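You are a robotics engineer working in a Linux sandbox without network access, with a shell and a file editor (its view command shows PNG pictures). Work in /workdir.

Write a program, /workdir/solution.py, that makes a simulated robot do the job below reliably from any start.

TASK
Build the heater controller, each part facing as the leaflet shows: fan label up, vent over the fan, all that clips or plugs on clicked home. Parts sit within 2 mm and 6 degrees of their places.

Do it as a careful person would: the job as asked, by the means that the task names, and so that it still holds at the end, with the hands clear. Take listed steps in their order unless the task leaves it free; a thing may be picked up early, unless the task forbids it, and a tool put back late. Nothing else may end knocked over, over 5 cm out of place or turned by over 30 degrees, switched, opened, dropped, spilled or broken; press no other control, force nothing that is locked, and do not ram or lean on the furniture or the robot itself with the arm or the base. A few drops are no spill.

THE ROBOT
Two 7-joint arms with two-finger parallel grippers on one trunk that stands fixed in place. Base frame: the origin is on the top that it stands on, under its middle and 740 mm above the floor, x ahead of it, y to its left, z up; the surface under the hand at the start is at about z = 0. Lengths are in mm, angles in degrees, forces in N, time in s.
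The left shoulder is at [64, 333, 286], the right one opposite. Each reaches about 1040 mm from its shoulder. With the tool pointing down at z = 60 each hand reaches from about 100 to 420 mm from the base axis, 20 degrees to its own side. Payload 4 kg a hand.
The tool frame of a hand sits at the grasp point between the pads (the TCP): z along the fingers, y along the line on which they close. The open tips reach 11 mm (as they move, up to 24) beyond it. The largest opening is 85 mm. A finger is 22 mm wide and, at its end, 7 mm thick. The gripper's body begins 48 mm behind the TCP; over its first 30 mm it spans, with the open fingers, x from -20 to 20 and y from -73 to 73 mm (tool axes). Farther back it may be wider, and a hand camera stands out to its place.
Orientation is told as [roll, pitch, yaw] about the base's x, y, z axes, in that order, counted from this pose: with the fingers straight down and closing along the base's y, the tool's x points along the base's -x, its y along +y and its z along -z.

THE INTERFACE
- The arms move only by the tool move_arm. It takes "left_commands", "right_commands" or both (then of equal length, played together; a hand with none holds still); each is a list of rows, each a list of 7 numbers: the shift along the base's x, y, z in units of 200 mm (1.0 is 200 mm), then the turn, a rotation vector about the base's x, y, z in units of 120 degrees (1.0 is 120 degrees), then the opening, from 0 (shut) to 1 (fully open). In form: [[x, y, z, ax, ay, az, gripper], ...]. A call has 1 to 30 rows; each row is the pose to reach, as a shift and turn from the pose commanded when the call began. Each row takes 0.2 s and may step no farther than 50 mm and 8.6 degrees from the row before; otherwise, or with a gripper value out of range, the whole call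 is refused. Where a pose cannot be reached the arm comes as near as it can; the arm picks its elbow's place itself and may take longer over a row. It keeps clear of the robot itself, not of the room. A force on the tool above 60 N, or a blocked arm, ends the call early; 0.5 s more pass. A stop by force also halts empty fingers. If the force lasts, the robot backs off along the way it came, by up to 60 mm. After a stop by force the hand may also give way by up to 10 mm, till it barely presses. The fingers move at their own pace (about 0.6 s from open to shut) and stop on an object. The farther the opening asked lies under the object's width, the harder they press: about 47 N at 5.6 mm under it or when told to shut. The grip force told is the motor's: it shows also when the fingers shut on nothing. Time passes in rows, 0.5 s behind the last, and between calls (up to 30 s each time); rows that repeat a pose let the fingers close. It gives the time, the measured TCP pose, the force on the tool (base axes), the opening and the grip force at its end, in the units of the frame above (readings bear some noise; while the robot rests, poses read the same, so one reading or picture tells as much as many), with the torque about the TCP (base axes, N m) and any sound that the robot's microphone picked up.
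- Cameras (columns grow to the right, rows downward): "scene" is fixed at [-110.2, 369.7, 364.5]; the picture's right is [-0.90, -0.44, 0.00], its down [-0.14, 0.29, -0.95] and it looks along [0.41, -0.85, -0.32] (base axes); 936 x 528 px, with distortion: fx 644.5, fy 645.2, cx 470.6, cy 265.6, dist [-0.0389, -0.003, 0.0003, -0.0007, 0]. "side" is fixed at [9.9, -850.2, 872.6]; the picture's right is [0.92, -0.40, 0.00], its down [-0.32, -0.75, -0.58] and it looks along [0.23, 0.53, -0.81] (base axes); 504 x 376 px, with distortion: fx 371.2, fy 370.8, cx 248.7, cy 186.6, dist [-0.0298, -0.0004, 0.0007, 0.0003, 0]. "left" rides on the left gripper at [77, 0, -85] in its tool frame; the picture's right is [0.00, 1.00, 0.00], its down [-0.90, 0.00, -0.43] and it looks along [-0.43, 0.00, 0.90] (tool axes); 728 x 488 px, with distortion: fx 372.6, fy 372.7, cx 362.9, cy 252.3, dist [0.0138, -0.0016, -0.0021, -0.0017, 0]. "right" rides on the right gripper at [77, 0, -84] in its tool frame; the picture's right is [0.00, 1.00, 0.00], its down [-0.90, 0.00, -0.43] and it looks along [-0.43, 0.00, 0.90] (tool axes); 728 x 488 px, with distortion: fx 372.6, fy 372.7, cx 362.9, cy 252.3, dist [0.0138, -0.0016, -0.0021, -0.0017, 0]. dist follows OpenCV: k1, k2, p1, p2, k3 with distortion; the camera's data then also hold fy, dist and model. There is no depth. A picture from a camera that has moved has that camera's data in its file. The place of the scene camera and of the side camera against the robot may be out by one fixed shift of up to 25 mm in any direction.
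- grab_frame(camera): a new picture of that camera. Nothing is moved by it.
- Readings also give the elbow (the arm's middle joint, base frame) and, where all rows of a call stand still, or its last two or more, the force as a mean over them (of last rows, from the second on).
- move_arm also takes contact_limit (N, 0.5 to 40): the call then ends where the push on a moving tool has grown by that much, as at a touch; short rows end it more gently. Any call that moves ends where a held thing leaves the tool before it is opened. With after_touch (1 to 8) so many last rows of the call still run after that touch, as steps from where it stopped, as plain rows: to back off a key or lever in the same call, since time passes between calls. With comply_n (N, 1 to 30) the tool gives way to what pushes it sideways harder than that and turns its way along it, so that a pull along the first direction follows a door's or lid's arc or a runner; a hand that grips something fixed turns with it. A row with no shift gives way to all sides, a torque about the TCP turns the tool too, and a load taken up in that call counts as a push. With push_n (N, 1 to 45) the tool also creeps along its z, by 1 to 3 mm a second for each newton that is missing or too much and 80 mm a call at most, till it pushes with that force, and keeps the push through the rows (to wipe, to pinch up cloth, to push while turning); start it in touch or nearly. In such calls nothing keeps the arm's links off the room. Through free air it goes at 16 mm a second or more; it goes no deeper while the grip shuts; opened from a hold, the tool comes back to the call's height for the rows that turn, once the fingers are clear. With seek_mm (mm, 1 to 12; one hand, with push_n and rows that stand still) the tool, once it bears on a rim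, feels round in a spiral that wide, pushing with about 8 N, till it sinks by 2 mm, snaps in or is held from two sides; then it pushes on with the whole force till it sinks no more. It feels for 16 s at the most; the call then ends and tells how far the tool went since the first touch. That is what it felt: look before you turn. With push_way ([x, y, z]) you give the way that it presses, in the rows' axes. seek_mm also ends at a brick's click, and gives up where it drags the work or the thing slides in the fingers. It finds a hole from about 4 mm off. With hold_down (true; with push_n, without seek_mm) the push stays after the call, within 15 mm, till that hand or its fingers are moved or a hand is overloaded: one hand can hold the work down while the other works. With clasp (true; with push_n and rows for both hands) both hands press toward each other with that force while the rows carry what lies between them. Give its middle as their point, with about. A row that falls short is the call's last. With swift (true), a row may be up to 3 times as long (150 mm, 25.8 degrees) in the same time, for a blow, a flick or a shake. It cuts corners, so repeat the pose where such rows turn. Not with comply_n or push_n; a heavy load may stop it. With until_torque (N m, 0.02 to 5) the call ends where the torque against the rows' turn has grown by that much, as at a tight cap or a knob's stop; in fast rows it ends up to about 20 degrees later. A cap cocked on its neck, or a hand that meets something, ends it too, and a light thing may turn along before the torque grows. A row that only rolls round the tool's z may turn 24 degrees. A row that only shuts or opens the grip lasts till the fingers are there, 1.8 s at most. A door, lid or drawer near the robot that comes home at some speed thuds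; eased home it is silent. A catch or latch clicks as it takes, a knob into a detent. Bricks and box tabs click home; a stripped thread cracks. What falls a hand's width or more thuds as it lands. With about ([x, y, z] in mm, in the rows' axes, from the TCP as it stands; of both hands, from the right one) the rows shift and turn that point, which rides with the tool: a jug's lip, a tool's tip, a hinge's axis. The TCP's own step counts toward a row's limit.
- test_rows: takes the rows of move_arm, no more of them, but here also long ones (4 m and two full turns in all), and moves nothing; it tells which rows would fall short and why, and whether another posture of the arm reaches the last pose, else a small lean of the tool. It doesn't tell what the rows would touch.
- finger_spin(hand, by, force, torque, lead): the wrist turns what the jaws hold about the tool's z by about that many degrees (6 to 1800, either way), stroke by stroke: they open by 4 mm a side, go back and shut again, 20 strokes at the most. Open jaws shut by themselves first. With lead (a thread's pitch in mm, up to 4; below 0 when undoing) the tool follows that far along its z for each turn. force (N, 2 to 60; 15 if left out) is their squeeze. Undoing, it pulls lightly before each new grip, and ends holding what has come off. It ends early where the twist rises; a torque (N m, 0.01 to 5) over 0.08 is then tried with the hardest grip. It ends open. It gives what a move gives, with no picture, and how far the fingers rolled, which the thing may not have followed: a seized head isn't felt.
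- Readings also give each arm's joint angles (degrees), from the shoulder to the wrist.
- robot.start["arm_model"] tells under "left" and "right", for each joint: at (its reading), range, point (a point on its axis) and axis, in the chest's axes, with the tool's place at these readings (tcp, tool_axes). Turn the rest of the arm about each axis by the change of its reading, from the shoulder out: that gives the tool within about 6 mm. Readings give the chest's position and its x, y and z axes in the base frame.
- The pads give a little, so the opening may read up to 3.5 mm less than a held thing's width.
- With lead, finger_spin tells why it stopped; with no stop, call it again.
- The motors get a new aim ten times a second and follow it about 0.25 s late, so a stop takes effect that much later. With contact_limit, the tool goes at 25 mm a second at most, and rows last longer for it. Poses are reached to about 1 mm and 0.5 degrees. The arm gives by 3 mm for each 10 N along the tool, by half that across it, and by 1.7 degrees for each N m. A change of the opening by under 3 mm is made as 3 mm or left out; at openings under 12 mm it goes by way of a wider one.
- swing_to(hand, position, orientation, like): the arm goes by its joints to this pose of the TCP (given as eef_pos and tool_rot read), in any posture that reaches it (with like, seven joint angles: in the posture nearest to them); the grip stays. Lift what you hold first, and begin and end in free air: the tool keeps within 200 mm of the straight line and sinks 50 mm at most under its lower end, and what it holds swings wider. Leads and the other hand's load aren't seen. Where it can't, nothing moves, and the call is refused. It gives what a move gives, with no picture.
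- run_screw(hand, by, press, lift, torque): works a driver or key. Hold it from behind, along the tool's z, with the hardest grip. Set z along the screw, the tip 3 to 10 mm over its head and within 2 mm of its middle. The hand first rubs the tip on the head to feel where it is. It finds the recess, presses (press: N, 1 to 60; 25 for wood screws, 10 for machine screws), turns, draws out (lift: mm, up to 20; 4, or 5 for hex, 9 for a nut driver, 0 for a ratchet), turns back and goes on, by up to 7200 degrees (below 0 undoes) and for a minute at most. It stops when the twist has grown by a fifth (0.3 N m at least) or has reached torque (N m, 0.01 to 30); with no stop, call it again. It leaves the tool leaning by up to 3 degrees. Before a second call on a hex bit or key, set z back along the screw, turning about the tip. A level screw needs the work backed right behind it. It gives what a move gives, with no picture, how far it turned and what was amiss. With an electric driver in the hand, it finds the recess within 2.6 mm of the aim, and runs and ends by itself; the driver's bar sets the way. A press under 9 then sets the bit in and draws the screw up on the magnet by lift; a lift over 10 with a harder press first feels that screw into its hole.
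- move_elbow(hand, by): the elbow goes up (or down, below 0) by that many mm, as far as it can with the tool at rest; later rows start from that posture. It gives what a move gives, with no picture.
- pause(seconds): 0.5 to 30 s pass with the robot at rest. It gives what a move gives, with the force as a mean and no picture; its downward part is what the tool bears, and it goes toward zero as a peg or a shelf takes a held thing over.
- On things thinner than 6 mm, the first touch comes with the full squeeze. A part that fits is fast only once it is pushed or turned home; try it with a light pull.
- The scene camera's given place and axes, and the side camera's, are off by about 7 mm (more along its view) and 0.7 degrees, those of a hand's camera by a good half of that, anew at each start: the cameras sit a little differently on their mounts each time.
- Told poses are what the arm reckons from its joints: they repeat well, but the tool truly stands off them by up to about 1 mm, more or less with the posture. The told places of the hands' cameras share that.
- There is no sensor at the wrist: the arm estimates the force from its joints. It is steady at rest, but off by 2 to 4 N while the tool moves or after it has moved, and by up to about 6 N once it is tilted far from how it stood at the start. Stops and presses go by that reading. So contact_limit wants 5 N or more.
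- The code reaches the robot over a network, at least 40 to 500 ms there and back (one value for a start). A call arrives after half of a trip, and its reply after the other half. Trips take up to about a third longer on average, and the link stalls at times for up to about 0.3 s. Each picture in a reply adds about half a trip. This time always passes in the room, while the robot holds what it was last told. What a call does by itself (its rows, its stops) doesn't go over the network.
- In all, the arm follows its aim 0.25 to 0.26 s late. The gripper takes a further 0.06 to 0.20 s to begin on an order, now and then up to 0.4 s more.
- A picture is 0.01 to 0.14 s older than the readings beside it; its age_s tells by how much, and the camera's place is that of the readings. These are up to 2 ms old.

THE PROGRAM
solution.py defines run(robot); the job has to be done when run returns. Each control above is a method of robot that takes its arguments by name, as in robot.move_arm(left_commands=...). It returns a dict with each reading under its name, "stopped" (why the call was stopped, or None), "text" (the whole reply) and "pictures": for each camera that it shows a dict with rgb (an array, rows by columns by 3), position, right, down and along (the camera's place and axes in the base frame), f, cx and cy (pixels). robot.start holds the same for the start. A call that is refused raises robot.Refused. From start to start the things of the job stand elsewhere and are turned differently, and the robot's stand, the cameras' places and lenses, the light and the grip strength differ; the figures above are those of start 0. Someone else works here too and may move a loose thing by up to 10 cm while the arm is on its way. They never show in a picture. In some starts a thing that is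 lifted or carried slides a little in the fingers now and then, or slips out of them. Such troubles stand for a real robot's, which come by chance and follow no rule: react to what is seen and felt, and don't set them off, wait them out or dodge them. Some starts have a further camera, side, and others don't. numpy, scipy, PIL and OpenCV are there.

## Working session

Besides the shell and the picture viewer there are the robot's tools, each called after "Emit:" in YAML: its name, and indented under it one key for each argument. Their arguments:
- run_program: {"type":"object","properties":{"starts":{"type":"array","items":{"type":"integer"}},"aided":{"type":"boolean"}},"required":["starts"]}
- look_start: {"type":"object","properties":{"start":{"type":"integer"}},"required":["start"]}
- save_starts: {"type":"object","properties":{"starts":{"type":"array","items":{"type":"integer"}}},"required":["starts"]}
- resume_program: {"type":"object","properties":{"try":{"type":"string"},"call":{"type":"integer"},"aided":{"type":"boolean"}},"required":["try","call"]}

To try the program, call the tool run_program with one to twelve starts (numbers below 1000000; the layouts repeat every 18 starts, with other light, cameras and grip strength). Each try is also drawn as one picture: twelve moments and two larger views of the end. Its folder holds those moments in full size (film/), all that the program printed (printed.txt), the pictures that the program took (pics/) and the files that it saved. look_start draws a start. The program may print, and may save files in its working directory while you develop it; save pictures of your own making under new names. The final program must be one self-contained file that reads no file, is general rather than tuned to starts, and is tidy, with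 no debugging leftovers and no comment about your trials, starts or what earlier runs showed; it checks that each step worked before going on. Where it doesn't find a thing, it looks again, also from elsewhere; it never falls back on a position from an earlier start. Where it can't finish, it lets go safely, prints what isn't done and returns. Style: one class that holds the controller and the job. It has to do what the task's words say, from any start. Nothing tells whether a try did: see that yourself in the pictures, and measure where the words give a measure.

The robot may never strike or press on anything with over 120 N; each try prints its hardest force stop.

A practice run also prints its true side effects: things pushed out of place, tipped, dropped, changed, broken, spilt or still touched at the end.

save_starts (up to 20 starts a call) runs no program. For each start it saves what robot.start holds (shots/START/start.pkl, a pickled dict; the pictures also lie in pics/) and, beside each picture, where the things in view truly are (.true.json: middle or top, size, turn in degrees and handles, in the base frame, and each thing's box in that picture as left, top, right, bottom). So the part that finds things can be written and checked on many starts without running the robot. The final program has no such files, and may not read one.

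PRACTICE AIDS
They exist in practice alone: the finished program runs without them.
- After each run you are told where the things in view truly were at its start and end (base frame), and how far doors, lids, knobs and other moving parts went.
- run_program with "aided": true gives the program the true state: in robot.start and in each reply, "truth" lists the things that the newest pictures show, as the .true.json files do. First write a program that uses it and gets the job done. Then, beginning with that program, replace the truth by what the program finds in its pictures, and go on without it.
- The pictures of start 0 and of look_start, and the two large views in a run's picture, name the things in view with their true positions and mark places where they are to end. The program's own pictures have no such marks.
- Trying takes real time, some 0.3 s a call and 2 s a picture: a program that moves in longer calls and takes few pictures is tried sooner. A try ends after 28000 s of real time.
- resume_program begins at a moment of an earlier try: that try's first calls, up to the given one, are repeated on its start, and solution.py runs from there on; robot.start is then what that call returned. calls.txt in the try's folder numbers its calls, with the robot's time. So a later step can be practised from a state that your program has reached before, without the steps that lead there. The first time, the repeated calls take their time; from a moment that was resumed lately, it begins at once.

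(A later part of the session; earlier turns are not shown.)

```bash
cd /workdir && cat dev/p_vision.py
```

```text
# ---------------------------------------------------------------- geometry

def pose(R=None, t=(0, 0, 0)):
    T = np.eye(4)
    if R is not None:
        T[:3, :3] = R
    T[:3, 3] = t
    return T


def turn(axis, degrees):
    vector = np.eye(3)['xyz'.index(axis)] if isinstance(axis, str) else np.asarray(axis, float)
    return pose(cv2.Rodrigues(vector * np.radians(degrees))[0])


def shift(x=0.0, y=0.0, z=0.0):
    return pose(t=(x, y, z))


def inverse(T):
    return pose(T[:3, :3].T, -T[:3, :3].T @ T[:3, 3])


def apply(T, points):
    return np.asarray(points, float) @ T[:3, :3].T + T[:3, 3]


def rotation_vector(R):
    return Rotation.from_matrix(R[:3, :3]).as_rotvec(degrees=True)


def twist(x):
    """A small motion: a shift in mm and a rotation vector in degrees."""
    return pose(cv2.Rodrigues(np.radians(np.asarray(x[3:], float)))[0], x[:3])


def nudged(T, x):
    """A pose moved by a small motion about its own origin, in the base's axes."""
    return shift(*T[:3, 3]) @ twist(x) @ pose(T[:3, :3])


def apart(A, B):
    """Distance and angle between two poses."""
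    return (np.linalg.norm(A[:3, 3] - B[:3, 3]),
            np.linalg.norm(rotation_vector(A[:3, :3].T @ B[:3, :3])))


def heading(v):
    return np.degrees(np.arctan2(v[1], v[0]))


def wrap(degrees):
    return (degrees + 180.0) % 360.0 - 180.0


# ---------------------------------------------------------------- pictures

def told_camera(picture):
    return pose(np.array([picture['right'], picture['down'], picture['along']]).T, picture['position'])


def make_view(picture, camera, white=None):
    """A pinhole picture, balanced so that the bench has its nominal colour."""
    K = np.array([[picture['f'], 0, picture['cx']], [0, picture['fy'], picture['cy']], [0, 0, 1]])
    rgb = np.asarray(picture['rgb'])
    maps = cv2.initUndistortRectifyMap(K, np.asarray(picture['dist'], float), None, K,
                                       rgb.shape[1::-1], cv2.CV_32FC1)
    rgb = cv2.remap(rgb, *maps, cv2.INTER_CUBIC, borderMode=cv2.BORDER_REPLICATE).astype(np.float32)
    r, g, b = rgb[::4, ::4].reshape(-1, 3).T
    bench = (g > 1.1 * r) & (g < 1.6 * r) & (g > 1.04 * b) & (g < 1.45 * b) & (g > 60)
    if white is None or bench.mean() > 0.08:
        seen = np.median([r[bench], g[bench], b[bench]], axis=1) if bench.any() else COLOURS[0]
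        white = (COLOURS[0] / seen).astype(np.float32)
    rgb = cv2.GaussianBlur(rgb * white, (0, 0), 0.6)
    tint = rgb[..., ::2] - rgb[..., 1:2] * np.float32(COLOURS[0, ::2] / COLOURS[0, 1])
    bench = (np.linalg.norm(tint, axis=2) < 0.1 * rgb[..., 1] + 1.5) & (rgb[..., 1] > 22)
    return SimpleNamespace(K=K, T=camera, rgb=rgb, white=white, feature=rgb @ FEATURES, bench=bench,
                           size=np.array(rgb.shape[1::-1]), blind=[])


def project(view, points):
    c = apply(inverse(view.T), points)
    return c[..., :2] / np.maximum(c[..., 2:], 1e-3) * view.K[[0, 1], [0, 1]] + view.K[:2, 2]


def rays(view, pixels):
    n = (np.asarray(pixels, float) - view.K[:2, 2]) / view.K[[0, 1], [0, 1]]
    return np.concatenate([n, np.ones(n.shape[:-1] + (1,))], -1) @ view.T[:3, :3].T


def on_level(view, pixels, z):
    d = rays(view, pixels)
    return view.T[:3, 3] + d * (z - view.T[2, 3]) / np.minimum(d[..., 2:], -1e-3)


def in_picture(view, pixels, border=2):
    return ((pixels >= border) & (pixels <= view.size - 1 - border)).all(-1)


def sample(image, pixels):
    """Bilinear values of a picture at any array of pixel positions."""
    flat = np.asarray(pixels, np.float32).reshape(-1, 2)
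    rows = np.resize(flat, (len(flat) // 1024 + 1, 1024, 2))
    values = cv2.remap(image, rows, None, cv2.INTER_LINEAR, borderMode=cv2.BORDER_REPLICATE)
    return values.reshape((-1,) + image.shape[2:])[:len(flat)].reshape(pixels.shape[:-1] + image.shape[2:])


def cast(solids, T, origin, directions):
    """Where rays first meet a model: depth, material, and the height of the surface normal."""
    o = apply(inverse(T), origin)
    d = (directions @ T[:3, :3]).astype(np.float32)
    d[np.abs(d) < 1e-7] = 1e-7
    centre, half = (solids[:, :3] - o).astype(np.float32), solids[:, 3:6].astype(np.float32)
    middle = [centre[:, k, None] / d[:, k] for k in range(3)]
    spread = [half[:, k, None] / np.abs(d[:, k]) for k in range(3)]
    round_ = solids[:, 6] > 0
    if round_.any():
        c, a = centre[round_], (d[:, :2] ** 2).sum(1)
        miss = (c[:, :1] * d[:, 1] - c[:, 1:2] * d[:, 0]) ** 2 / a
        depth = (half[round_, :1] ** 2 - miss) / a
        middle[0][round_] = middle[1][round_] = c[:, :2] @ d[:, :2].T / a
        spread[0][round_] = spread[1][round_] = np.sign(depth) * np.sqrt(np.abs(depth))
    enter = np.array([m - s for m, s in zip(middle, spread)])
    near = enter.max(0)
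    far = np.minimum(np.minimum(middle[0] + spread[0], middle[1] + spread[1]), middle[2] + spread[2])
    near[(near > far) | (near <= 0)] = np.inf
    first, ray = near.argmin(0), np.arange(len(d))
    depth = near[first, ray]
    axis = enter[:, first, ray].argmax(0)
    normal = -np.eye(3)[axis] * np.sign(d)
    curved = round_[first] & (axis < 2) & np.isfinite(depth)
    normal[curved, :2] = ((d[curved, :2] * depth[curved, None] - centre[first[curved], :2])
                          / half[first[curved], :1])
    return depth, solids[first, 7].astype(int), normal @ T[2, :3]


def render(view, scene, pixels):
    """For each pixel: depth, material (0 is the bench), whether it faces up, and the thing's index."""
    d = rays(view, pixels)
    depth = np.full(len(d), np.inf)
    material, up, owner = np.zeros(len(d), int), np.ones(len(d), bool), np.full(len(d), -1)
    for index, (solids, T) in enumerate(list(scene) + view.blind):
        outline = apply(T, corners(solids))
        near = np.arange(len(d))
        if apply(inverse(view.T), outline)[:, 2].min() > 1:
            outline = project(view, outline)
            near = np.flatnonzero(((pixels >= outline.min(0)) & (pixels <= outline.max(0))).all(1))
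        if len(near):
            t, m, nz = cast(solids, T, view.T[:3, 3], d[near])
            won = t < depth[near]
            k = near[won]
            depth[k], material[k], up[k], owner[k] = t[won], m[won], nz[won] > 0.6, index
    return depth, material, up, owner


def bounds(solids):
    return (solids[:, :3] - solids[:, 3:6]).min(0), (solids[:, :3] + solids[:, 3:6]).max(0)


def corners(solids):
    low, high = bounds(solids)
    return np.where(CUBE > 0, high, low)


def edge_points(solids, eye, spacing):
    """Points on a model's edges and outlines as seen from eye: solid, unit position, tangent."""
    index, unit, tangent = [], [], []

    def line(k, at, axis):
        n = int(min(2 * solids[k, 3 + axis] / spacing, 50))
        points = np.tile(np.asarray(at, float), (n, 1))
        points[:, axis] = (2 * np.arange(n) + 1.0) / max(n, 1) - 1
        index.append(np.full(n, k))
        unit.append(points * np.where(np.arange(3) == axis, 0.92, 1))
        tangent.append(np.tile(np.eye(3)[axis], (n, 1)))

    for k, s in enumerate(solids):
        levels = (1, -1) if s[5] > 0.2 else (1,)
        if s[6]:
            a = np.linspace(0, 2 * np.pi, max(10, int(2 * np.pi * s[3] / spacing)), endpoint=False)
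            for z in levels:
                index.append(np.full(len(a), k))
                unit.append(np.c_[np.cos(a), np.sin(a), np.full(len(a), z)])
                tangent.append(np.c_[-np.sin(a), np.cos(a), 0 * a])
            v = eye[:2] - s[:2]
            if np.linalg.norm(v) > s[3]:
                for side in (1, -1):
                    a = np.arctan2(v[1], v[0]) + side * np.arccos(s[3] / np.linalg.norm(v))
                    line(k, (np.cos(a), np.sin(a), 0), 2)
        else:
            for side in (1, -1):
                for z in levels:
                    line(k, (0, side, z), 0)
                    line(k, (side, 0, z), 1)
                line(k, (side, 1, 0), 2)
                line(k, (side, -1, 0), 2)
    return np.concatenate(index), np.concatenate(unit), np.concatenate(tangent)


def predict_edges(view, solids, T, others=(), shades=SHADES):
    """The visible edge points of a model, each with the colour step expected across it."""
    eye = apply(inverse(T), view.T[:3, 3])
    spacing = max(1.0, 3.0 * np.linalg.norm(eye) / view.K[0, 0])
    index, unit, tangent = edge_points(solids, eye, spacing)
    points = solids[index, :3] + unit * solids[index, 3:6]
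    at = project(view, apply(T, points))
    along = project(view, apply(T, points + 0.1 * tangent)) - at
    along /= np.linalg.norm(along, axis=1, keepdims=True) + 1e-9
    normal = along[:, ::-1] * [1, -1]
    scene = [(solids, T)] + list(others)
    distance = apply(inverse(view.T) @ T, points)[:, 2]
    keep = np.flatnonzero(in_picture(view, at, 4) & (distance > 10))
    keep = keep[render(view, scene, at[keep])[0] > distance[keep] - 0.4]
    probes = at[keep] + np.array([-1.1, -0.1, 0.1, 1.1])[:, None, None] * normal[keep]
    _, material, up, _ = (a.reshape(4, -1) for a in render(view, scene, probes.reshape(-1, 2)))
    shade = 2 * material + up
    step = shades[shade[2]] - shades[shade[1]]
    contrast = np.linalg.norm(step, axis=1)
    good = ((shade[0] == shade[1]) & (shade[2] == shade[3]) & (contrast > 6)
            & (material != UNKNOWN).all(0))
    keep = keep[good]
    return SimpleNamespace(view=view, points=points[keep], normal=normal[keep], contrast=contrast[good],
                           step=step[good] / contrast[good, None], index=index[keep], unit=unit[keep])


def match_edges(edges, T, reach):
    """Look along each edge point's normal for its colour step; store where it is and how sure."""
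    view, normal = edges.view, edges.normal
    at = project(view, apply(T, edges.points))
    offsets = np.arange(-reach - 1.0, reach + 1.01, 0.5)
    line = at[:, None] + offsets[:, None] * normal[:, None]
    sideways = (normal[:, ::-1] * [1, -1])[:, None]
    profile = sum(sample(view.feature, line + k * sideways) for k in (-1, 0, 1)) / 3
    profile = np.einsum('nsc,nc->ns', profile, edges.step)
    slope, offsets = profile[:, 3:] - profile[:, :-3], offsets[:-3] + 0.75
    inner = slope[:, 1:-1]
    peak = (inner >= slope[:, :-2]) & (inner >= slope[:, 2:])
    best = (peak * inner * np.exp(-(offsets[1:-1] / reach) ** 2)).argmax(1) + 1
    row = np.arange(len(best))
    a, b, c = slope[row, best - 1], slope[row, best], slope[row, best + 1]
    fraction = np.clip(0.5 * (a - c) / np.minimum(a - 2 * b + c, -1e-6), -0.5, 0.5)
    edges.found = (at * normal).sum(1) + offsets[best] + 0.5 * fraction
    edges.weight = peak[row, best - 1] * np.clip((b - 2.0) / np.minimum(0.3 * edges.contrast + 2, 14), 0, 1)


def edge_error(edges, T):
    return (project(edges.view, apply(T, edges.points)) * edges.normal).sum(1) - edges.found


def seen_shades(view, solids, T, others):
    """The colours that a model's faces and their background have in a picture, shadows and all."""
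    pixels, _ = patch(view, solids, T, 2000)
    _, material, up, _ = render(view, [(solids, T)] + list(others), pixels)
    shades, shade = SHADES.copy(), 2 * material + up
    for k in np.flatnonzero(np.bincount(shade) > 11):
        shades[k] = np.median(view.feature[pixels[shade == k, 1], pixels[shade == k, 0]], axis=0)
    return shades


def refine(views, solids, T, others, reaches, free=ON_BENCH, shaded=False):
    """Fit a model's pose to its edges. Gives the pose and the share of its edges that were found."""
    for reach in reaches:
        sets = [predict_edges(view, solids, T, others, seen_shades(view, solids, T, others) if shaded else SHADES)
                for view in views]
        sets = [edges for edges in sets if len(edges.points) >= 8]
        if not sets:
            return T, 0.0
        for edges in sets:
            match_edges(edges, T, reach)
        weight = np.concatenate([edges.weight for edges in sets])
        x, error = robust_solve(
            lambda x, sets=sets, T=T: np.concatenate([edge_error(edges, nudged(T, x @ free)) for edges in sets]),
            len(free), weight, np.geomspace(0.6 * reach, 0.25 * reach, 4))
        T = nudged(T, x @ free)
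    return T, float(np.mean(weight * np.exp(-0.5 * (error / 0.9) ** 2)))


def robust_solve(errors, count, weight, scales, stiffness=0.02):
    """Reweighted least squares on a linearised problem; gives the solution and its errors."""
    start = errors(np.zeros(count))
    J = np.array([errors(0.1 * e) - start for e in np.eye(count)]).T / 0.1
    x = np.zeros(count)
    for scale in np.repeat(scales, 2):
        w = weight / (1 + ((start + J @ x) / scale) ** 2) ** 2
        x = -np.linalg.solve(J.T @ (J * w[:, None]) + np.eye(count) * stiffness, J.T @ (w * start))
    return x, start + J @ x
```

```bash
cd /workdir && cat dev/p_find.py
```

```text
def likeness(rgb, colour):
    """How well pixels match a material's colour, allowing for shade and some glare (0 to 1)."""
    light, level = rgb.mean(-1), colour.mean(-1)
    tint, own = rgb - light[..., None], colour - level[..., None]
    share = np.clip((tint * own).sum(-1) / ((own * own).sum(-1) + 1), 0.35, 1.8)
    off_tint = np.linalg.norm(tint - share[..., None] * own, axis=-1) / (11 + 0.09 * np.linalg.norm(tint, axis=-1))
    off_light = np.maximum(np.maximum(0.55 * level - light, light - 1.3 * level - 35), 0) / 20
    return np.exp(-0.5 * (off_tint ** 2 + off_light ** 2))


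def patch(view, solids, T, count):
    """A grid of about count pixels over a model and a rim around it, and the area that each stands for."""
    outline = project(view, apply(T, corners(solids)))
    rim = 2 + 0.1 * np.ptp(outline, axis=0).min()
    low, high = np.maximum(outline.min(0) - rim, 0), np.minimum(outline.max(0) + rim, view.size - 1)
    step = max(1, int(np.sqrt(np.prod(np.maximum(high - low, 0)) / count) + 0.5))
    x, y = np.meshgrid(*(np.arange(int(a), int(b) + 1, step) for a, b in zip(low, high)))
    return np.c_[x.ravel(), y.ravel()], step ** 2


def agreement(view, solids, T, others=(), count=500):
    """How well the colours on and around a model match the picture (0 to 1)."""
    pixels, _ = patch(view, solids, T, count)
    if len(pixels) < 20:
        return 0.0
    _, material, up, owner = render(view, [(solids, T)] + list(others), pixels)
    bench = view.bench[pixels[:, 1], pixels[:, 0]]
    own = (owner == 0) & (material != UNKNOWN)
    if own.sum() < 8:
        return 0.0
    shade = 2 * material[own] + up[own]
    rgb, around = view.rgb[pixels[:, 1], pixels[:, 0]], bench[owner < 0]
    if around.sum() > 5:
        rgb = rgb * np.clip(110 / np.median(rgb[owner < 0, 1][around]), 1, 2.5)
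    match = likeness(rgb[own], PALETTE[shade]) * ~(bench & up)[own]
    weight = np.bincount(shade)[shade] ** -0.4 * np.where(up[own], 1, 0.5)
    return float(np.average(match, weights=weight) * (0.3 + 0.7 * (around.sum() + 1) / (len(around) + 1)))


def hidden(view, scene, margin=3):
    """The pixels that the given things cover."""
    mask = np.zeros(view.size[::-1], np.uint8)
    for solids, T in scene:
        for solid in solids:
            points = apply(T, outline_points(solid))
            ahead = apply(inverse(view.T), points)[:, 2] > 5
            if ahead.sum() > 2:
                hull = cv2.convexHull(np.clip(project(view, points[ahead]), -3e4, 3e4).astype(np.int32))
                cv2.fillConvexPoly(mask, hull, 1)
    return cv2.dilate(mask, np.ones((2 * margin + 1,) * 2, np.uint8)) > 0


def outline_points(solid):
    """The corners of a box or a ring of points at both ends of a rod."""
    return solid[:3] + solid[3:6] * (RING if solid[6] else CUBE)


def blobs(view, mask):
    """Middle, area and median colour of each patch of a mask."""
    mask = cv2.morphologyEx(mask.astype(np.uint8), cv2.MORPH_OPEN, np.ones((3, 3), np.uint8))
    _, _, stats, middles = cv2.connectedComponentsWithStats(mask, connectivity=4)
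    return [(middle, stat[4]) for stat, middle in zip(stats[1:], middles[1:]) if stat[4] > 25]


def resting(solids, R, x=0.0, y=0.0, level=0.0):
    """The pose of a model turned by R whose middle is over (x, y) and that stands on a level."""
    low, high = bounds(solids)
    T = R @ shift(*(-(low + high) / 2))
    return shift(x, y, level - apply(T, corners(solids))[:, 2].min()) @ T


def squared(T):
    """The turn of a pose, corrected so that its steepest axis is plumb."""
    axis = T[:3, np.abs(T[2, :3]).argmax()]
    correction = np.cross(axis * np.sign(axis[2]), [0, 0, 1])
    size = np.linalg.norm(correction)
    return turn(correction / max(size, 1e-9), np.degrees(np.arcsin(size))) @ pose(T[:3, :3])


def settle_on_blob(view, solids, T, middle, marks, others):
    """Move a model over the bench till it shows where a blob does. Gives the pose and its area."""
    area, z = 0, middle_of(solids, T)[2]
    for _ in range(2):
        pixels, each = patch(view, solids, T, 300)
        if len(pixels) < 20:
            break
        _, material, _, owner = render(view, [(solids, T)] + others, pixels)
        shown = pixels[(owner == 0) & (np.isin(material, marks) if marks else True)]
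        area = len(shown) * each
        if area:
            T = shift(*(on_level(view, middle, z) - on_level(view, shown.mean(0), z))) @ T
    return T, area


def middle_of(solids, T):
    return apply(T, np.mean(bounds(solids), axis=0))


def share_seen(view, solids, T, others=()):
    """The part of a model that is in the picture and that nothing else hides."""
    points = apply(T, np.mean(bounds(solids), axis=0) + np.ptp(bounds(solids), axis=0) * LATTICE)
    pixels, distance = project(view, points), apply(inverse(view.T), points)[:, 2]
    return float(np.mean(in_picture(view, pixels) & (distance > 10) & (render(view, others, pixels)[0] > distance)))


def recognise(view, kind, middle, area, rests, marks=(), others=()):
    """The best pose of a kind of part for a blob, and its score (0 to 1)."""
    solids, others, trials = kind.solids, list(others), []
    for R, level, span in rests:
        start = resting(solids, R, level=level)
        x, y, _ = on_level(view, middle, middle_of(solids, start)[2])
        for k, yaw in enumerate(np.arange(0, span, 20)):
            T, shown = settle_on_blob(view, solids, shift(x, y) @ turn('z', yaw) @ start, middle, marks, others)
            if not 0.55 * area < shown < 1.7 * area:
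                if k == 0 and not 0.4 * area < shown < 2.5 * area:
                    break
                continue
            trials.append((agreement(view, solids, T, others, 300), T))
            if k == 3 and max(t[0] for t in trials) < 0.2:
                break
    best = (0.0, None)
    trials.sort(key=lambda t: -t[0])
    for match, T in trials[:4]:
        if match > max(0.25, 0.7 * trials[0][0]):
            reach = np.clip(0.13 * np.sqrt(area), 3, 16)
            T, quality = refine([view], solids, T, others, np.geomspace(reach, 2.5, 2 + int(reach / 5)))
            seen = min(1.0, share_seen(view, solids, T, others) / 0.8)
            best = max(best, (np.sqrt(quality * seen) * agreement(view, solids, T, others), T), key=lambda b: b[0])
    return best


def locate(view, solids, T, others, free=ON_BENCH):
    """The score and the pose of a model that stands within about a centimetre of T."""
    best = (0.0, T)
    for x, y in ((0, 0), (6, 0), (-6, 0), (0, 6), (0, -6)):
        U, quality = refine([view], solids, shift(*(turn('z', heading(T[:3, 1]))[:2, :2] @ (x, y))) @ T, others,
                            (12, 6, 3, 2), free)
        best = max(best, (np.sqrt(quality) * agreement(view, solids, U, others), U), key=lambda b: b[0])
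        if best[0] > 0.6:
            break
    return best


def pad_edges(view, reach):
    """The edges of the hand's own finger pads in a picture."""
    edges = predict_edges(SimpleNamespace(**{**vars(view), 'blind': []}), pad_solids(view.gap), view.tool)
    match_edges(edges, view.tool, reach)
    return edges


def adjust(things, views, mount):
    """Find how a hand's camera really sits, by fitting it to the things and the fingers that it saw."""
    seen = []
    for thing in things:
        sets = []
        for _, view, T in thing.sightings:
            if view.hand == views[0].hand:
                sets.append(predict_edges(view, thing.kind.solids, T))
                match_edges(sets[-1], T, 2.5)
        if sets:
            seen.append((thing, sets))
    offset, pads = np.zeros(6), []

    def errors(x):
        camera = mount @ twist(offset + x[:6])
        fits = [(edges, nudged(thing.T, step @ ON_BENCH))
                for (thing, sets), step in zip(seen, x[6:].reshape(-1, 3)) for edges in sets]
        out = []
        for edges, T in fits + [(edges, edges.view.tool) for edges in pads]:
            edges.view.T = edges.view.tool @ camera
            out.append(edge_error(edges, T))
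        return np.concatenate(out + [(offset + x[:6]) / MOUNT_SPREAD])

    for scales, reach in (((30, 10, 3), 0), ((3, 1, 0.7), 0), ((5, 2, 1), 8), ((2, 1, 0.7), 3)):
        pads = [pad_edges(view, reach) for view in views if reach]
        weight = [e.weight / (1 + len(e.weight) / 300) for _, sets in seen for e in sets] + [e.weight for e in pads]
        x, _ = robust_solve(errors, 6 + 3 * len(seen), np.concatenate(weight + [np.full(6, 4.0)]), scales)
        offset = offset + x[:6]
        for (thing, _), step in zip(seen, x[6:].reshape(-1, 3)):
            thing.T = nudged(thing.T, step @ ON_BENCH)
        for view in views:
            view.T = view.tool @ mount @ twist(offset)
    return mount @ twist(offset)


def rests(name, any_way=False):
    """The ways in which a part may lie: its turn, the level under it, and the span of unlike yaws."""
    kind = KINDS[name]
    upright, side = (np.eye(4), 0, 360 / kind.turns), (turn('y', -90), 0, 360)
    usual = [side] if name in LYING else [(np.eye(4), 13, 360)] if name == 'board' else [upright]
    if not any_way or name == 'base':
        return usual
    ways = usual + [upright if name in LYING + ('board',) else side]
    if name != 'spacer':
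        ways.append((turn('y', 180), 0, 360 / kind.turns))
    if kind.turns <= 2:
        ways.append((turn('x', 90), 0, 360))
    if kind.turns == 1:
        ways += [(turn('y', 90), 0, 360), (turn('x', -90), 0, 360)]
    return ways


def nearest_alike(kind, T, reference):
    """Of the poses that look like T, the one turned least from the reference."""
    M, step = T[:3, :3].T @ reference[:3, :3], 360 / kind.turns
    return T @ turn('z', step * round(heading((M[0, 0] + M[1, 1], M[1, 0] - M[0, 1])) / step))


def sight_things(views, names, scene=(), any_way=False, is_foreign=None):
    """The parts of the named kinds that pictures show apart from a known scene, best first."""
    sightings, things = [], []
    for view in views:
        for middle, area in blobs(view, ~view.bench & ~hidden(view, view.blind + list(scene), 3 + 4 * any_way)):
            if rays(view, middle)[2] < -0.3 and not (is_foreign and is_foreign(on_level(view, middle, 8))):
                for name in names:
                    score, T = recognise(view, KINDS[name], middle, area, rests(name, any_way), (), scene)
                    if score > 0.3:
                        sightings.append((score, name, view, T))
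    for score, name, view, T in sorted(sightings, key=lambda s: -s[0]):
        kind = KINDS[name]
        middle = middle_of(kind.solids, T)
        same = [t for t in things if np.linalg.norm(middle_of(t.kind.solids, t.T) - middle) < 28]
        if not same:
            things.append(part(name, T, doubtful=any_way, score=score, sightings=[(score, view, T)]))
        elif same[0].name == name:
            T = nearest_alike(kind, T, same[0].T)
            if apart(T, same[0].T)[1] < 15:
                same[0].sightings.append((score, view, T))
    return things


def sight_by_colour(view, name, scene):
    """Parts of one kind that show by their colour, also on top of other things; best first."""
    kind, things = KINDS[name], []
    mark = int(max(kind.solids, key=lambda s: s[3:6].prod())[7])
    alike = [(solids[solids[:, 7] == mark], T) for solids, T in scene + view.blind]
    mask = np.maximum(*(likeness(view.rgb, colour) for colour in PALETTE[2 * mark:2 * mark + 2])) > 0.5
    for middle, area in blobs(view, mask & ~view.bench & ~hidden(view, alike + view.blind)):
        level = max(0.0, view.T[2, 3] + rays(view, middle)[2] * render(view, scene, middle[None])[0][0])
        if rays(view, middle)[2] < -0.5 and level < 60:
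            ways = [(R, max(level, own), span) for R, own, span in rests(name, True)]
            score, T = recognise(view, kind, middle, area, ways, (mark,), scene)
            if score > 0.3:
                things.append(part(name, T, doubtful=True, score=score))
    return sorted(things, key=lambda t: -t.score)


def look_alikes(kind, T):
    """The poses in which a part fills about the same room as at T."""
    size, middle = np.ptp(bounds(kind.solids), axis=0), shift(*np.mean(bounds(kind.solids), axis=0))
    poses = []
    for spin in (0, 30, 60) if kind.turns == ROUND else (0,):
        for R in Rotation.create_group('O').as_matrix():
            U = T @ middle @ turn('z', spin) @ pose(R) @ inverse(middle)
            if (np.abs(np.abs(R) @ size - size).max() < 2.5
                    and all(apart(nearest_alike(kind, U, V), V)[1] > 20 for V in poses)):
                poses.append(U)
    return poses


def identify(views, kind, T, others):
    """How a part near T really lies, by pictures from several sides: its score and its pose."""
    fits = []
    for U in look_alikes(kind, T):
        for free, trust in ((ON_BENCH, 1.0), (np.eye(6), 0.9)):
            V, quality = refine(views, kind.solids, U, others, (10, 6, 3, 2.5), free)
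            shares = [share_seen(view, kind.solids, V, others) + 0.01 for view in views]
            match = np.average([agreement(view, kind.solids, V, others, 2000) for view in views], weights=shares)
            fits.append((trust * np.sqrt(quality * min(1.0, max(shares) / 0.7)) * match, V))
    score, T = max(fits, key=lambda fit: fit[0])
    middle = middle_of(kind.solids, T)
    flat = resting(kind.solids, squared(T), *middle[:2])
    return score, flat if apart(T, flat)[1] < 9 and middle[2] < middle_of(kind.solids, flat)[2] + 2.5 else T


def fit_in_hand(view, solids, T, others):
    """Where a held part shows between the fingers, if it is taken to have slid across them only."""
    view = SimpleNamespace(**{**vars(view), 'blind': view.blind[:-1]})
    free = np.c_[view.tool[:3, :2].T, np.zeros((2, 3))]
    fits = [refine([view], solids, shift(*(slide * view.tool[:3, 0])) @ T, others, (5, 2.5, 2), free, True)
            for slide in (0, -3, 3, -6, 6)]
    return max(fits, key=lambda fit: fit[1] + 0.08 * (apart(fit[0], T)[0] < 2))
```

```bash
cd /workdir && cat dev/p_hand.py
```

```text
# ---------------------------------------------------------------- the robot's shape and reach

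SHOULDERS = {'left': np.array([60.0, 330, 286]), 'right': np.array([60.0, -330, 286])}
UPPER_ARM, FOREARM, WRIST = 420.8, 314.3, 309.5
POSTS = np.array(rod('unknown', 100, 0, 340, 60, 330) + rod('unknown', 100, 0, 340, 60, -330)
                 + rod('unknown', 94, 0, 62) + rod('unknown', 72, 62, 92) + box('unknown', 182, 54, 88, 114, -15)
                 + box('unknown', 110, 44, 114, 420, -105))
SPARE, OVER_PARTS = 8.0, 56.0
DOWN = pose(np.diag([-1.0, 1.0, -1.0]))
# A finger's pieces: width, thickness, and the distances of both ends from the tip.
FINGER = [(22, 7, 0, 13), (22, 13, 13, 40), (28, 28, 40, 56), (28, 36, 50, 66)]
KNUCKLES = (box('unknown', 30, 136, -85, -52)
            + box('unknown', 28, 26, -52, -38, 0, 43) + box('unknown', 28, 26, -52, -38, 0, -43))
PAD = [('black', 22, 0, 1.7, 4, 37.5), ('black', 15, 0, 1.7, 0, 4), ('finger', 22, 1.7, 6.9, 4, 37.5),
       ('black', 14, 6.9, 13, 12, 37.5), ('unknown', 22.2, 0.1, 7, 0.1, 4.5), ('unknown', 22.2, -0.1, 16, 35, 60),
       ('unknown', 14.2, 10.5, 16, 8, 37.5)]


def tip_reach(gap):
    """How far the fingertips stand beyond the TCP at an opening."""
    return np.sqrt(57.0 ** 2 - (gap / 2 - 5.5) ** 2) - 32.5


def finger_solids(gap):
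    tip = tip_reach(gap)
    return np.array([box('unknown', width, thick, tip - back, tip - front, 0, side * (gap + thick) / 2)[0]
                     for width, thick, front, back in FINGER for side in (1, -1)])


def pad_solids(gap):
    """The fingertips as the hand's camera sees them: rubber, its carrier, and the link behind that."""
    tip = tip_reach(gap)
    return np.array([box(material, width, outer - inner, tip - back, tip - front, 0, side * (gap + inner + outer) / 2)[0]
                     for material, width, inner, outer, front, back in PAD for side in (1, -1)])


def skin(solid, spacing):
    """Points all over a solid's surface."""
    steps = [np.linspace(-1, 1, int(np.ceil(2 * half / spacing)) + 1) for half in solid[3:6]]
    unit = np.stack(np.meshgrid(*steps), -1).reshape(-1, 3)
    unit = unit[np.abs(unit).max(1) == 1]
    if solid[6]:
        unit[:, :2] /= np.maximum(np.linalg.norm(unit[:, :2], axis=1, keepdims=True), 1)
    return solid[:3] + unit * solid[3:6]


@lru_cache(maxsize=None)
def hand_points(gap):
    """The surface of the gripper with its camera and wrist, in the tool frame."""
    body = (box('unknown', 42, max(gap + 62, 130), -78, tip_reach(gap) - 55) + box('unknown', 62, 112, -105, -77)
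            + rod('unknown', 84, -142, -103) + rod('unknown', 98, -358, -140)
            + box('unknown', 74, 38, -140, -79, 67) + box('unknown', 28, 42, -125, -82, -42)
            + box('unknown', 42, 94, -172, -138, 59))
    spacings = [2.5] * 2 + [4] * 2 + [7] * 4 + [14] * len(body)
    return np.concatenate([skin(s, d) for s, d in zip(np.r_[finger_solids(gap), body], spacings)])


@lru_cache(maxsize=None)
def grasp_points(width):
    """The room that the hand needs to close on, or open from, a part of this width."""
    return np.concatenate([hand_points(round(width + SPARE))] + [skin(s, 2.5) for s in finger_solids(width)[:2]])


@lru_cache(maxsize=None)
def part_points(name):
    return np.concatenate([skin(s, max(4, s[3:6].max() / 10)) for s in KINDS[name].solids[:2]])


def stance(position, yaw, tilt=0.0):
    """A tool pose; tilt leans the hand about the line on which it closes, raising its camera."""
    return shift(*position) @ turn('z', yaw) @ DOWN @ turn('y', tilt)


def yaw_of(T):
    return heading(T[:3, 1]) - 90


def tilt_of(T):
    return np.degrees(np.arctan2(T[2, 0], -T[2, 2]))


def wrist_of(hand, T):
    """The wrist as seen from the shoulder, and the hand's roll from the middle of its range."""
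    wrist = T[:3, 3] - WRIST * T[:3, 2] - SHOULDERS[hand]
    return wrist, wrap(yaw_of(T) - heading(wrist) - 180)


def strain(hand, T):
    """A cost that grows near the ends of the arm's range and is infinite beyond them."""
    wrist, roll = wrist_of(hand, T)
    span, out = np.linalg.norm(wrist), np.hypot(*wrist[:2])
    if not 246 < span < 730 or out < 150 or abs(roll) > 166 or abs(heading(wrist)) > 140:
        return np.inf
    rise = np.arctan2(wrist[2], out) + np.arccos((UPPER_ARM ** 2 + span ** 2 - FOREARM ** 2) / (2 * UPPER_ARM * span))
    forearm = wrist - UPPER_ARM * np.append(np.cos(rise) * wrist[:2] / out, np.sin(rise))
    bend = np.degrees(np.arccos(np.clip(forearm @ T[:3, 2] / FOREARM, -1, 1)))
    # An upper arm that passes the vertical may come out of it twisted round.
    if bend > 114 or np.degrees(rise) > 87:
        return np.inf
    return (max(0, 275 - span) / 12 + max(0, span - 695) / 15 + max(0, abs(roll) - 135) / 20
            + max(0, bend - 100) / 10 + max(0, np.degrees(rise) - 76) / 5 + abs(roll) / 900)


def line(A, B, step=40.0):
    """Poses along the straight way from A to B, a row apart."""
    distance, angle = apart(A, B)
    count = int(max(distance / step, angle / 7.8)) + 1
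    motion = np.r_[B[:3, 3] - A[:3, 3], rotation_vector(B[:3, :3] @ A[:3, :3].T)]
    return [nudged(A, motion * k / count) for k in range(1, count + 1)]


def sweep(hand, A, B, per_row=1):
    """Poses from A to B round the shoulder, turning the hand the way that its range allows."""
    ends = []
    for T in (A, B):
        wrist, roll = wrist_of(hand, T)
        out = T[:3, 3] - SHOULDERS[hand]
        ends.append(np.array([np.hypot(*out[:2]), heading(out), T[2, 3], heading(wrist) + roll + 180, tilt_of(T)]))
    a, change = ends[0], ends[1] - ends[0]
    length = np.linalg.norm([change[0], np.radians(change[1]) * max(a[0], ends[1][0]), change[2]])
    count = per_row * (int(max(length / 42, np.hypot(*change[3:]) / 7.6)) + 1)
    poses = []
    for k in range(1, count + 1):
        radius, azimuth, z, yaw, tilt = a + change * k / count
        poses.append(stance(round_shoulder(hand, radius, azimuth, z), yaw, tilt))
    return poses


def route(hand, A, B, points, maps):
    """Rows from A to B, up, across and down again, that keep the given tool points clear; or None."""
    if room(maps, apply(shift(z=15) @ B, points)) < 1:
        return None
    # Longer ways lead over the height of any part, for one may have been moved.
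    far = np.linalg.norm((A - B)[:2, 3]) > 40
    lowest = max(min(A[2, 3], B[2, 3]), far * max(OVER_PARTS - (points @ T[2, :3]).min() for T in (A, B)))
    middle = np.mean([heading(T[:3, 3] - SHOULDERS[hand]) for T in (A, B)])
    roll = np.mean([wrist_of(hand, T)[1] for T in (A, B)])
    for least in (len(maps), 2, 1):
        for lift in (0, 20, 45, 80, 130, 200, 300):
            z = lowest + lift
            a, b = (shift(z=max(0, z - T[2, 3])) @ T for T in (A, B))
            height = max(a[2, 3], b[2, 3])
            if least == len(maps) and lift > 130:
                break
            for stops in [[a, b]] + [[a, stance(round_shoulder(hand, radius, middle, height), middle + roll + 180), b]
                                     for radius in (400, 300, 520)]:
                way = [P for ends in zip(stops, stops[1:]) for P in sweep(hand, *ends, 4)]
                if all(room(maps, apply(P, points), 12) >= least and np.isfinite(strain(hand, P)) for P in way[2:]):
                    rise, sink = (line(U, V) if apart(U, V)[0] > 1 else [] for U, V in ((A, a), (b, B)))
                    return rise + rise[-1:] + way[3::4] + [b] * bool(sink) + sink
    return None


def round_shoulder(hand, radius, azimuth, z):
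    return np.append(SHOULDERS[hand][:2] + radius * turn('z', azimuth)[:2, 0], z)


def grasps(kind, T, tilts):
    """Tool poses that take a part as it lies, each with its closing direction, tilt and offset."""
    level = max(0.0, apply(T, corners(kind.solids))[:, 2].min()) + (kind.floor if T[2, 2] > 0.9 else 0)
    point = apply(T, kind.point)
    for direction, width in kind.grips.items():
        closing = (T @ turn('z', direction))[:3, 0]
        if abs(closing[2]) > 0.12:
            continue
        for tilt in tilts:
            P = stance(point, heading(closing) - 90, tilt)
            # A leaning finger slides along its end, and then rises, till its low corner is clear.
            sine = P[2, 0]
            slide = np.clip((level + 1.4 - point[2]) / abs(sine) + 11, 0, 6) * np.sign(tilt) if abs(tilt) > 20 else 0
            for offset in (0, 3.5, -3.5) if abs(tilt) < 20 and kind.turns == 2 else (0,):
                lack = max(0.0, level + 1.4 + 11 * abs(sine) - (slide + offset) * sine - point[2])
                yield SimpleNamespace(direction=direction, tilt=tilt, offset=offset, width=width,
                                      P=shift(z=lack) @ P @ shift(slide + offset, 0, -tip_reach(width)))


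def rolls(take, T):
    """By how much the hand may roll a part before setting it down, and how upright it is then."""
    for roll in (0, 90, -90):
        upright = round((stance((0, 0, 0), 0, take.tilt + roll) @ inverse(take.P) @ T)[2, 2])
        if -46 < take.tilt + roll < 58 and (roll == 0 or upright > T[2, 2] + 0.5):
            yield roll, upright


def touching_down(P, held):
    """A tool pose, raised or lowered till the held part or a finger is at the bench."""
    low = min(apply(P @ held.T, np.concatenate([outline_points(s) for s in held.kind.solids]))[:, 2].min(),
              apply(P, grasp_points(held.width))[:, 2].min() - 1.2)
    return shift(z=-low) @ P


# ---------------------------------------------------------------- the lie of the land

CELL, GRID_CORNER, GRID_SHAPE = 1.5, np.array([-330.0, -1200.0]), (840, 1600)
MARGINS = (1, 2, 4, 8)
LOW_HEAP = 60.0


def grid_points(every):
    """Points on the bench in the middle of blocks of the height map's cells."""
    i, j = np.meshgrid(*(np.arange(0, n, every) + (every - 1) / 2 for n in GRID_SHAPE), indexing='ij')
    return np.dstack([GRID_CORNER[0] + CELL * i, GRID_CORNER[1] + CELL * j, 0 * i])


def cells(points):
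    return np.clip(np.round((points[..., :2] - GRID_CORNER) / CELL), 0, np.array(GRID_SHAPE) - 1).astype(int).T


def foreign_heights(views, scene):
    """A height map of all that is neither bench nor a known thing: other work, leaflets, the wall."""
    points = grid_points(4)
    free, taken = np.zeros((2,) + points.shape[:2], bool)
    for view in views:
        bench = cv2.morphologyEx(view.bench.astype(np.uint8), cv2.MORPH_OPEN, np.ones((3, 3), np.uint8))
        _, labels, stats, _ = cv2.connectedComponentsWithStats(bench, connectivity=4)
        verdict = np.where((bench > 0) & (stats[labels, 4] > 3000), 1, 2) * ~hidden(view, view.blind + scene, 4)
        verdict = cv2.remap(verdict.astype(np.uint8), project(view, points).astype(np.float32), None,
                            cv2.INTER_NEAREST)
        free |= verdict == 1
        taken |= verdict == 2
    taken = cv2.morphologyEx((taken & ~free).astype(np.uint8), cv2.MORPH_OPEN, np.ones((3, 3), np.uint8)) > 0
    # The bench is narrowest from its front to the wall, and leaflets lean back that way.
    _, labels, stats, _ = cv2.connectedComponentsWithStats(free.astype(np.uint8))
    top = points[labels == 1 + stats[1:, 4].argmax()]
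    back = min((turn('z', a)[:3, 0] for a in range(-88, 90)), key=lambda u: np.ptp(top @ u))
    _, labels, stats, _ = cv2.connectedComponentsWithStats(taken.astype(np.uint8))
    large = taken & (stats[labels, 4] * (4 * CELL) ** 2 > 50000) & (points @ back > 150)
    heights, run = np.where(taken & ~large, LOW_HEAP, 0.0), large
    for step in range(1, 28):
        heights[run] = 20 + 2.0 * 4 * CELL * step
        i, j = np.round(back[:2] * step).astype(int)
        run = run & ~np.roll(free, (i, j), (0, 1))
    heights = np.minimum(heights, 305)
    heights[points @ back > (top @ back).max()] = 2000
    heights = cv2.dilate(heights.astype(np.float32), np.ones((3, 3), np.uint8))
    on_bench = cv2.morphologyEx(free.astype(np.uint8), cv2.MORPH_CLOSE, np.ones((41, 41), np.uint8)) > 0
    return cv2.resize(heights, GRID_SHAPE[::-1], interpolation=cv2.INTER_NEAREST), on_bench


def cleared(ground, solids, T):
    """The ground without the low heap, if there is one, that has turned out to be this part."""
    _, labels, stats, _ = cv2.connectedComponentsWithStats((ground == LOW_HEAP).astype(np.uint8))
    label = labels[tuple(cells(middle_of(solids, T)))]
    small = stats[label, 4] * CELL ** 2 < (np.ptp(bounds(solids), axis=0).max() + 60) ** 2
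    return np.where((labels == label) & bool(label and small), np.float32(0), ground)


def terrain(ground, scene):
    """Height maps of the ground with things on it, grown sideways by each of the margins."""
    outlines = [apply(T, outline_points(solid)) for solids, T in scene for solid in solids]
    heights = np.zeros_like(ground)
    for points in sorted(outlines, key=lambda p: p[:, 2].max()):
        cells = np.round((points[:, :2] - GRID_CORNER)[:, ::-1] / CELL * 16).astype(np.int32)
        cv2.fillConvexPoly(heights, cv2.convexHull(cells), float(points[:, 2].max()), shift=4)
    maps, heights = [], np.maximum(heights, ground)
    for step in range(1, MARGINS[-1] + 1):
        if step > 1:
            heights = cv2.dilate(heights, cv2.getStructuringElement(cv2.MORPH_RECT if step % 2 else cv2.MORPH_CROSS, (3, 3)))
        if step in MARGINS:
            maps.append(heights)
    return maps


def room(maps, points, above=0.8):
    """With how many of the margins the points stay over the terrain."""
    i, j = cells(points)
    return next((k for k, heights in enumerate(maps) if (points[:, 2] < heights[i, j] + above).any()), len(maps))
```

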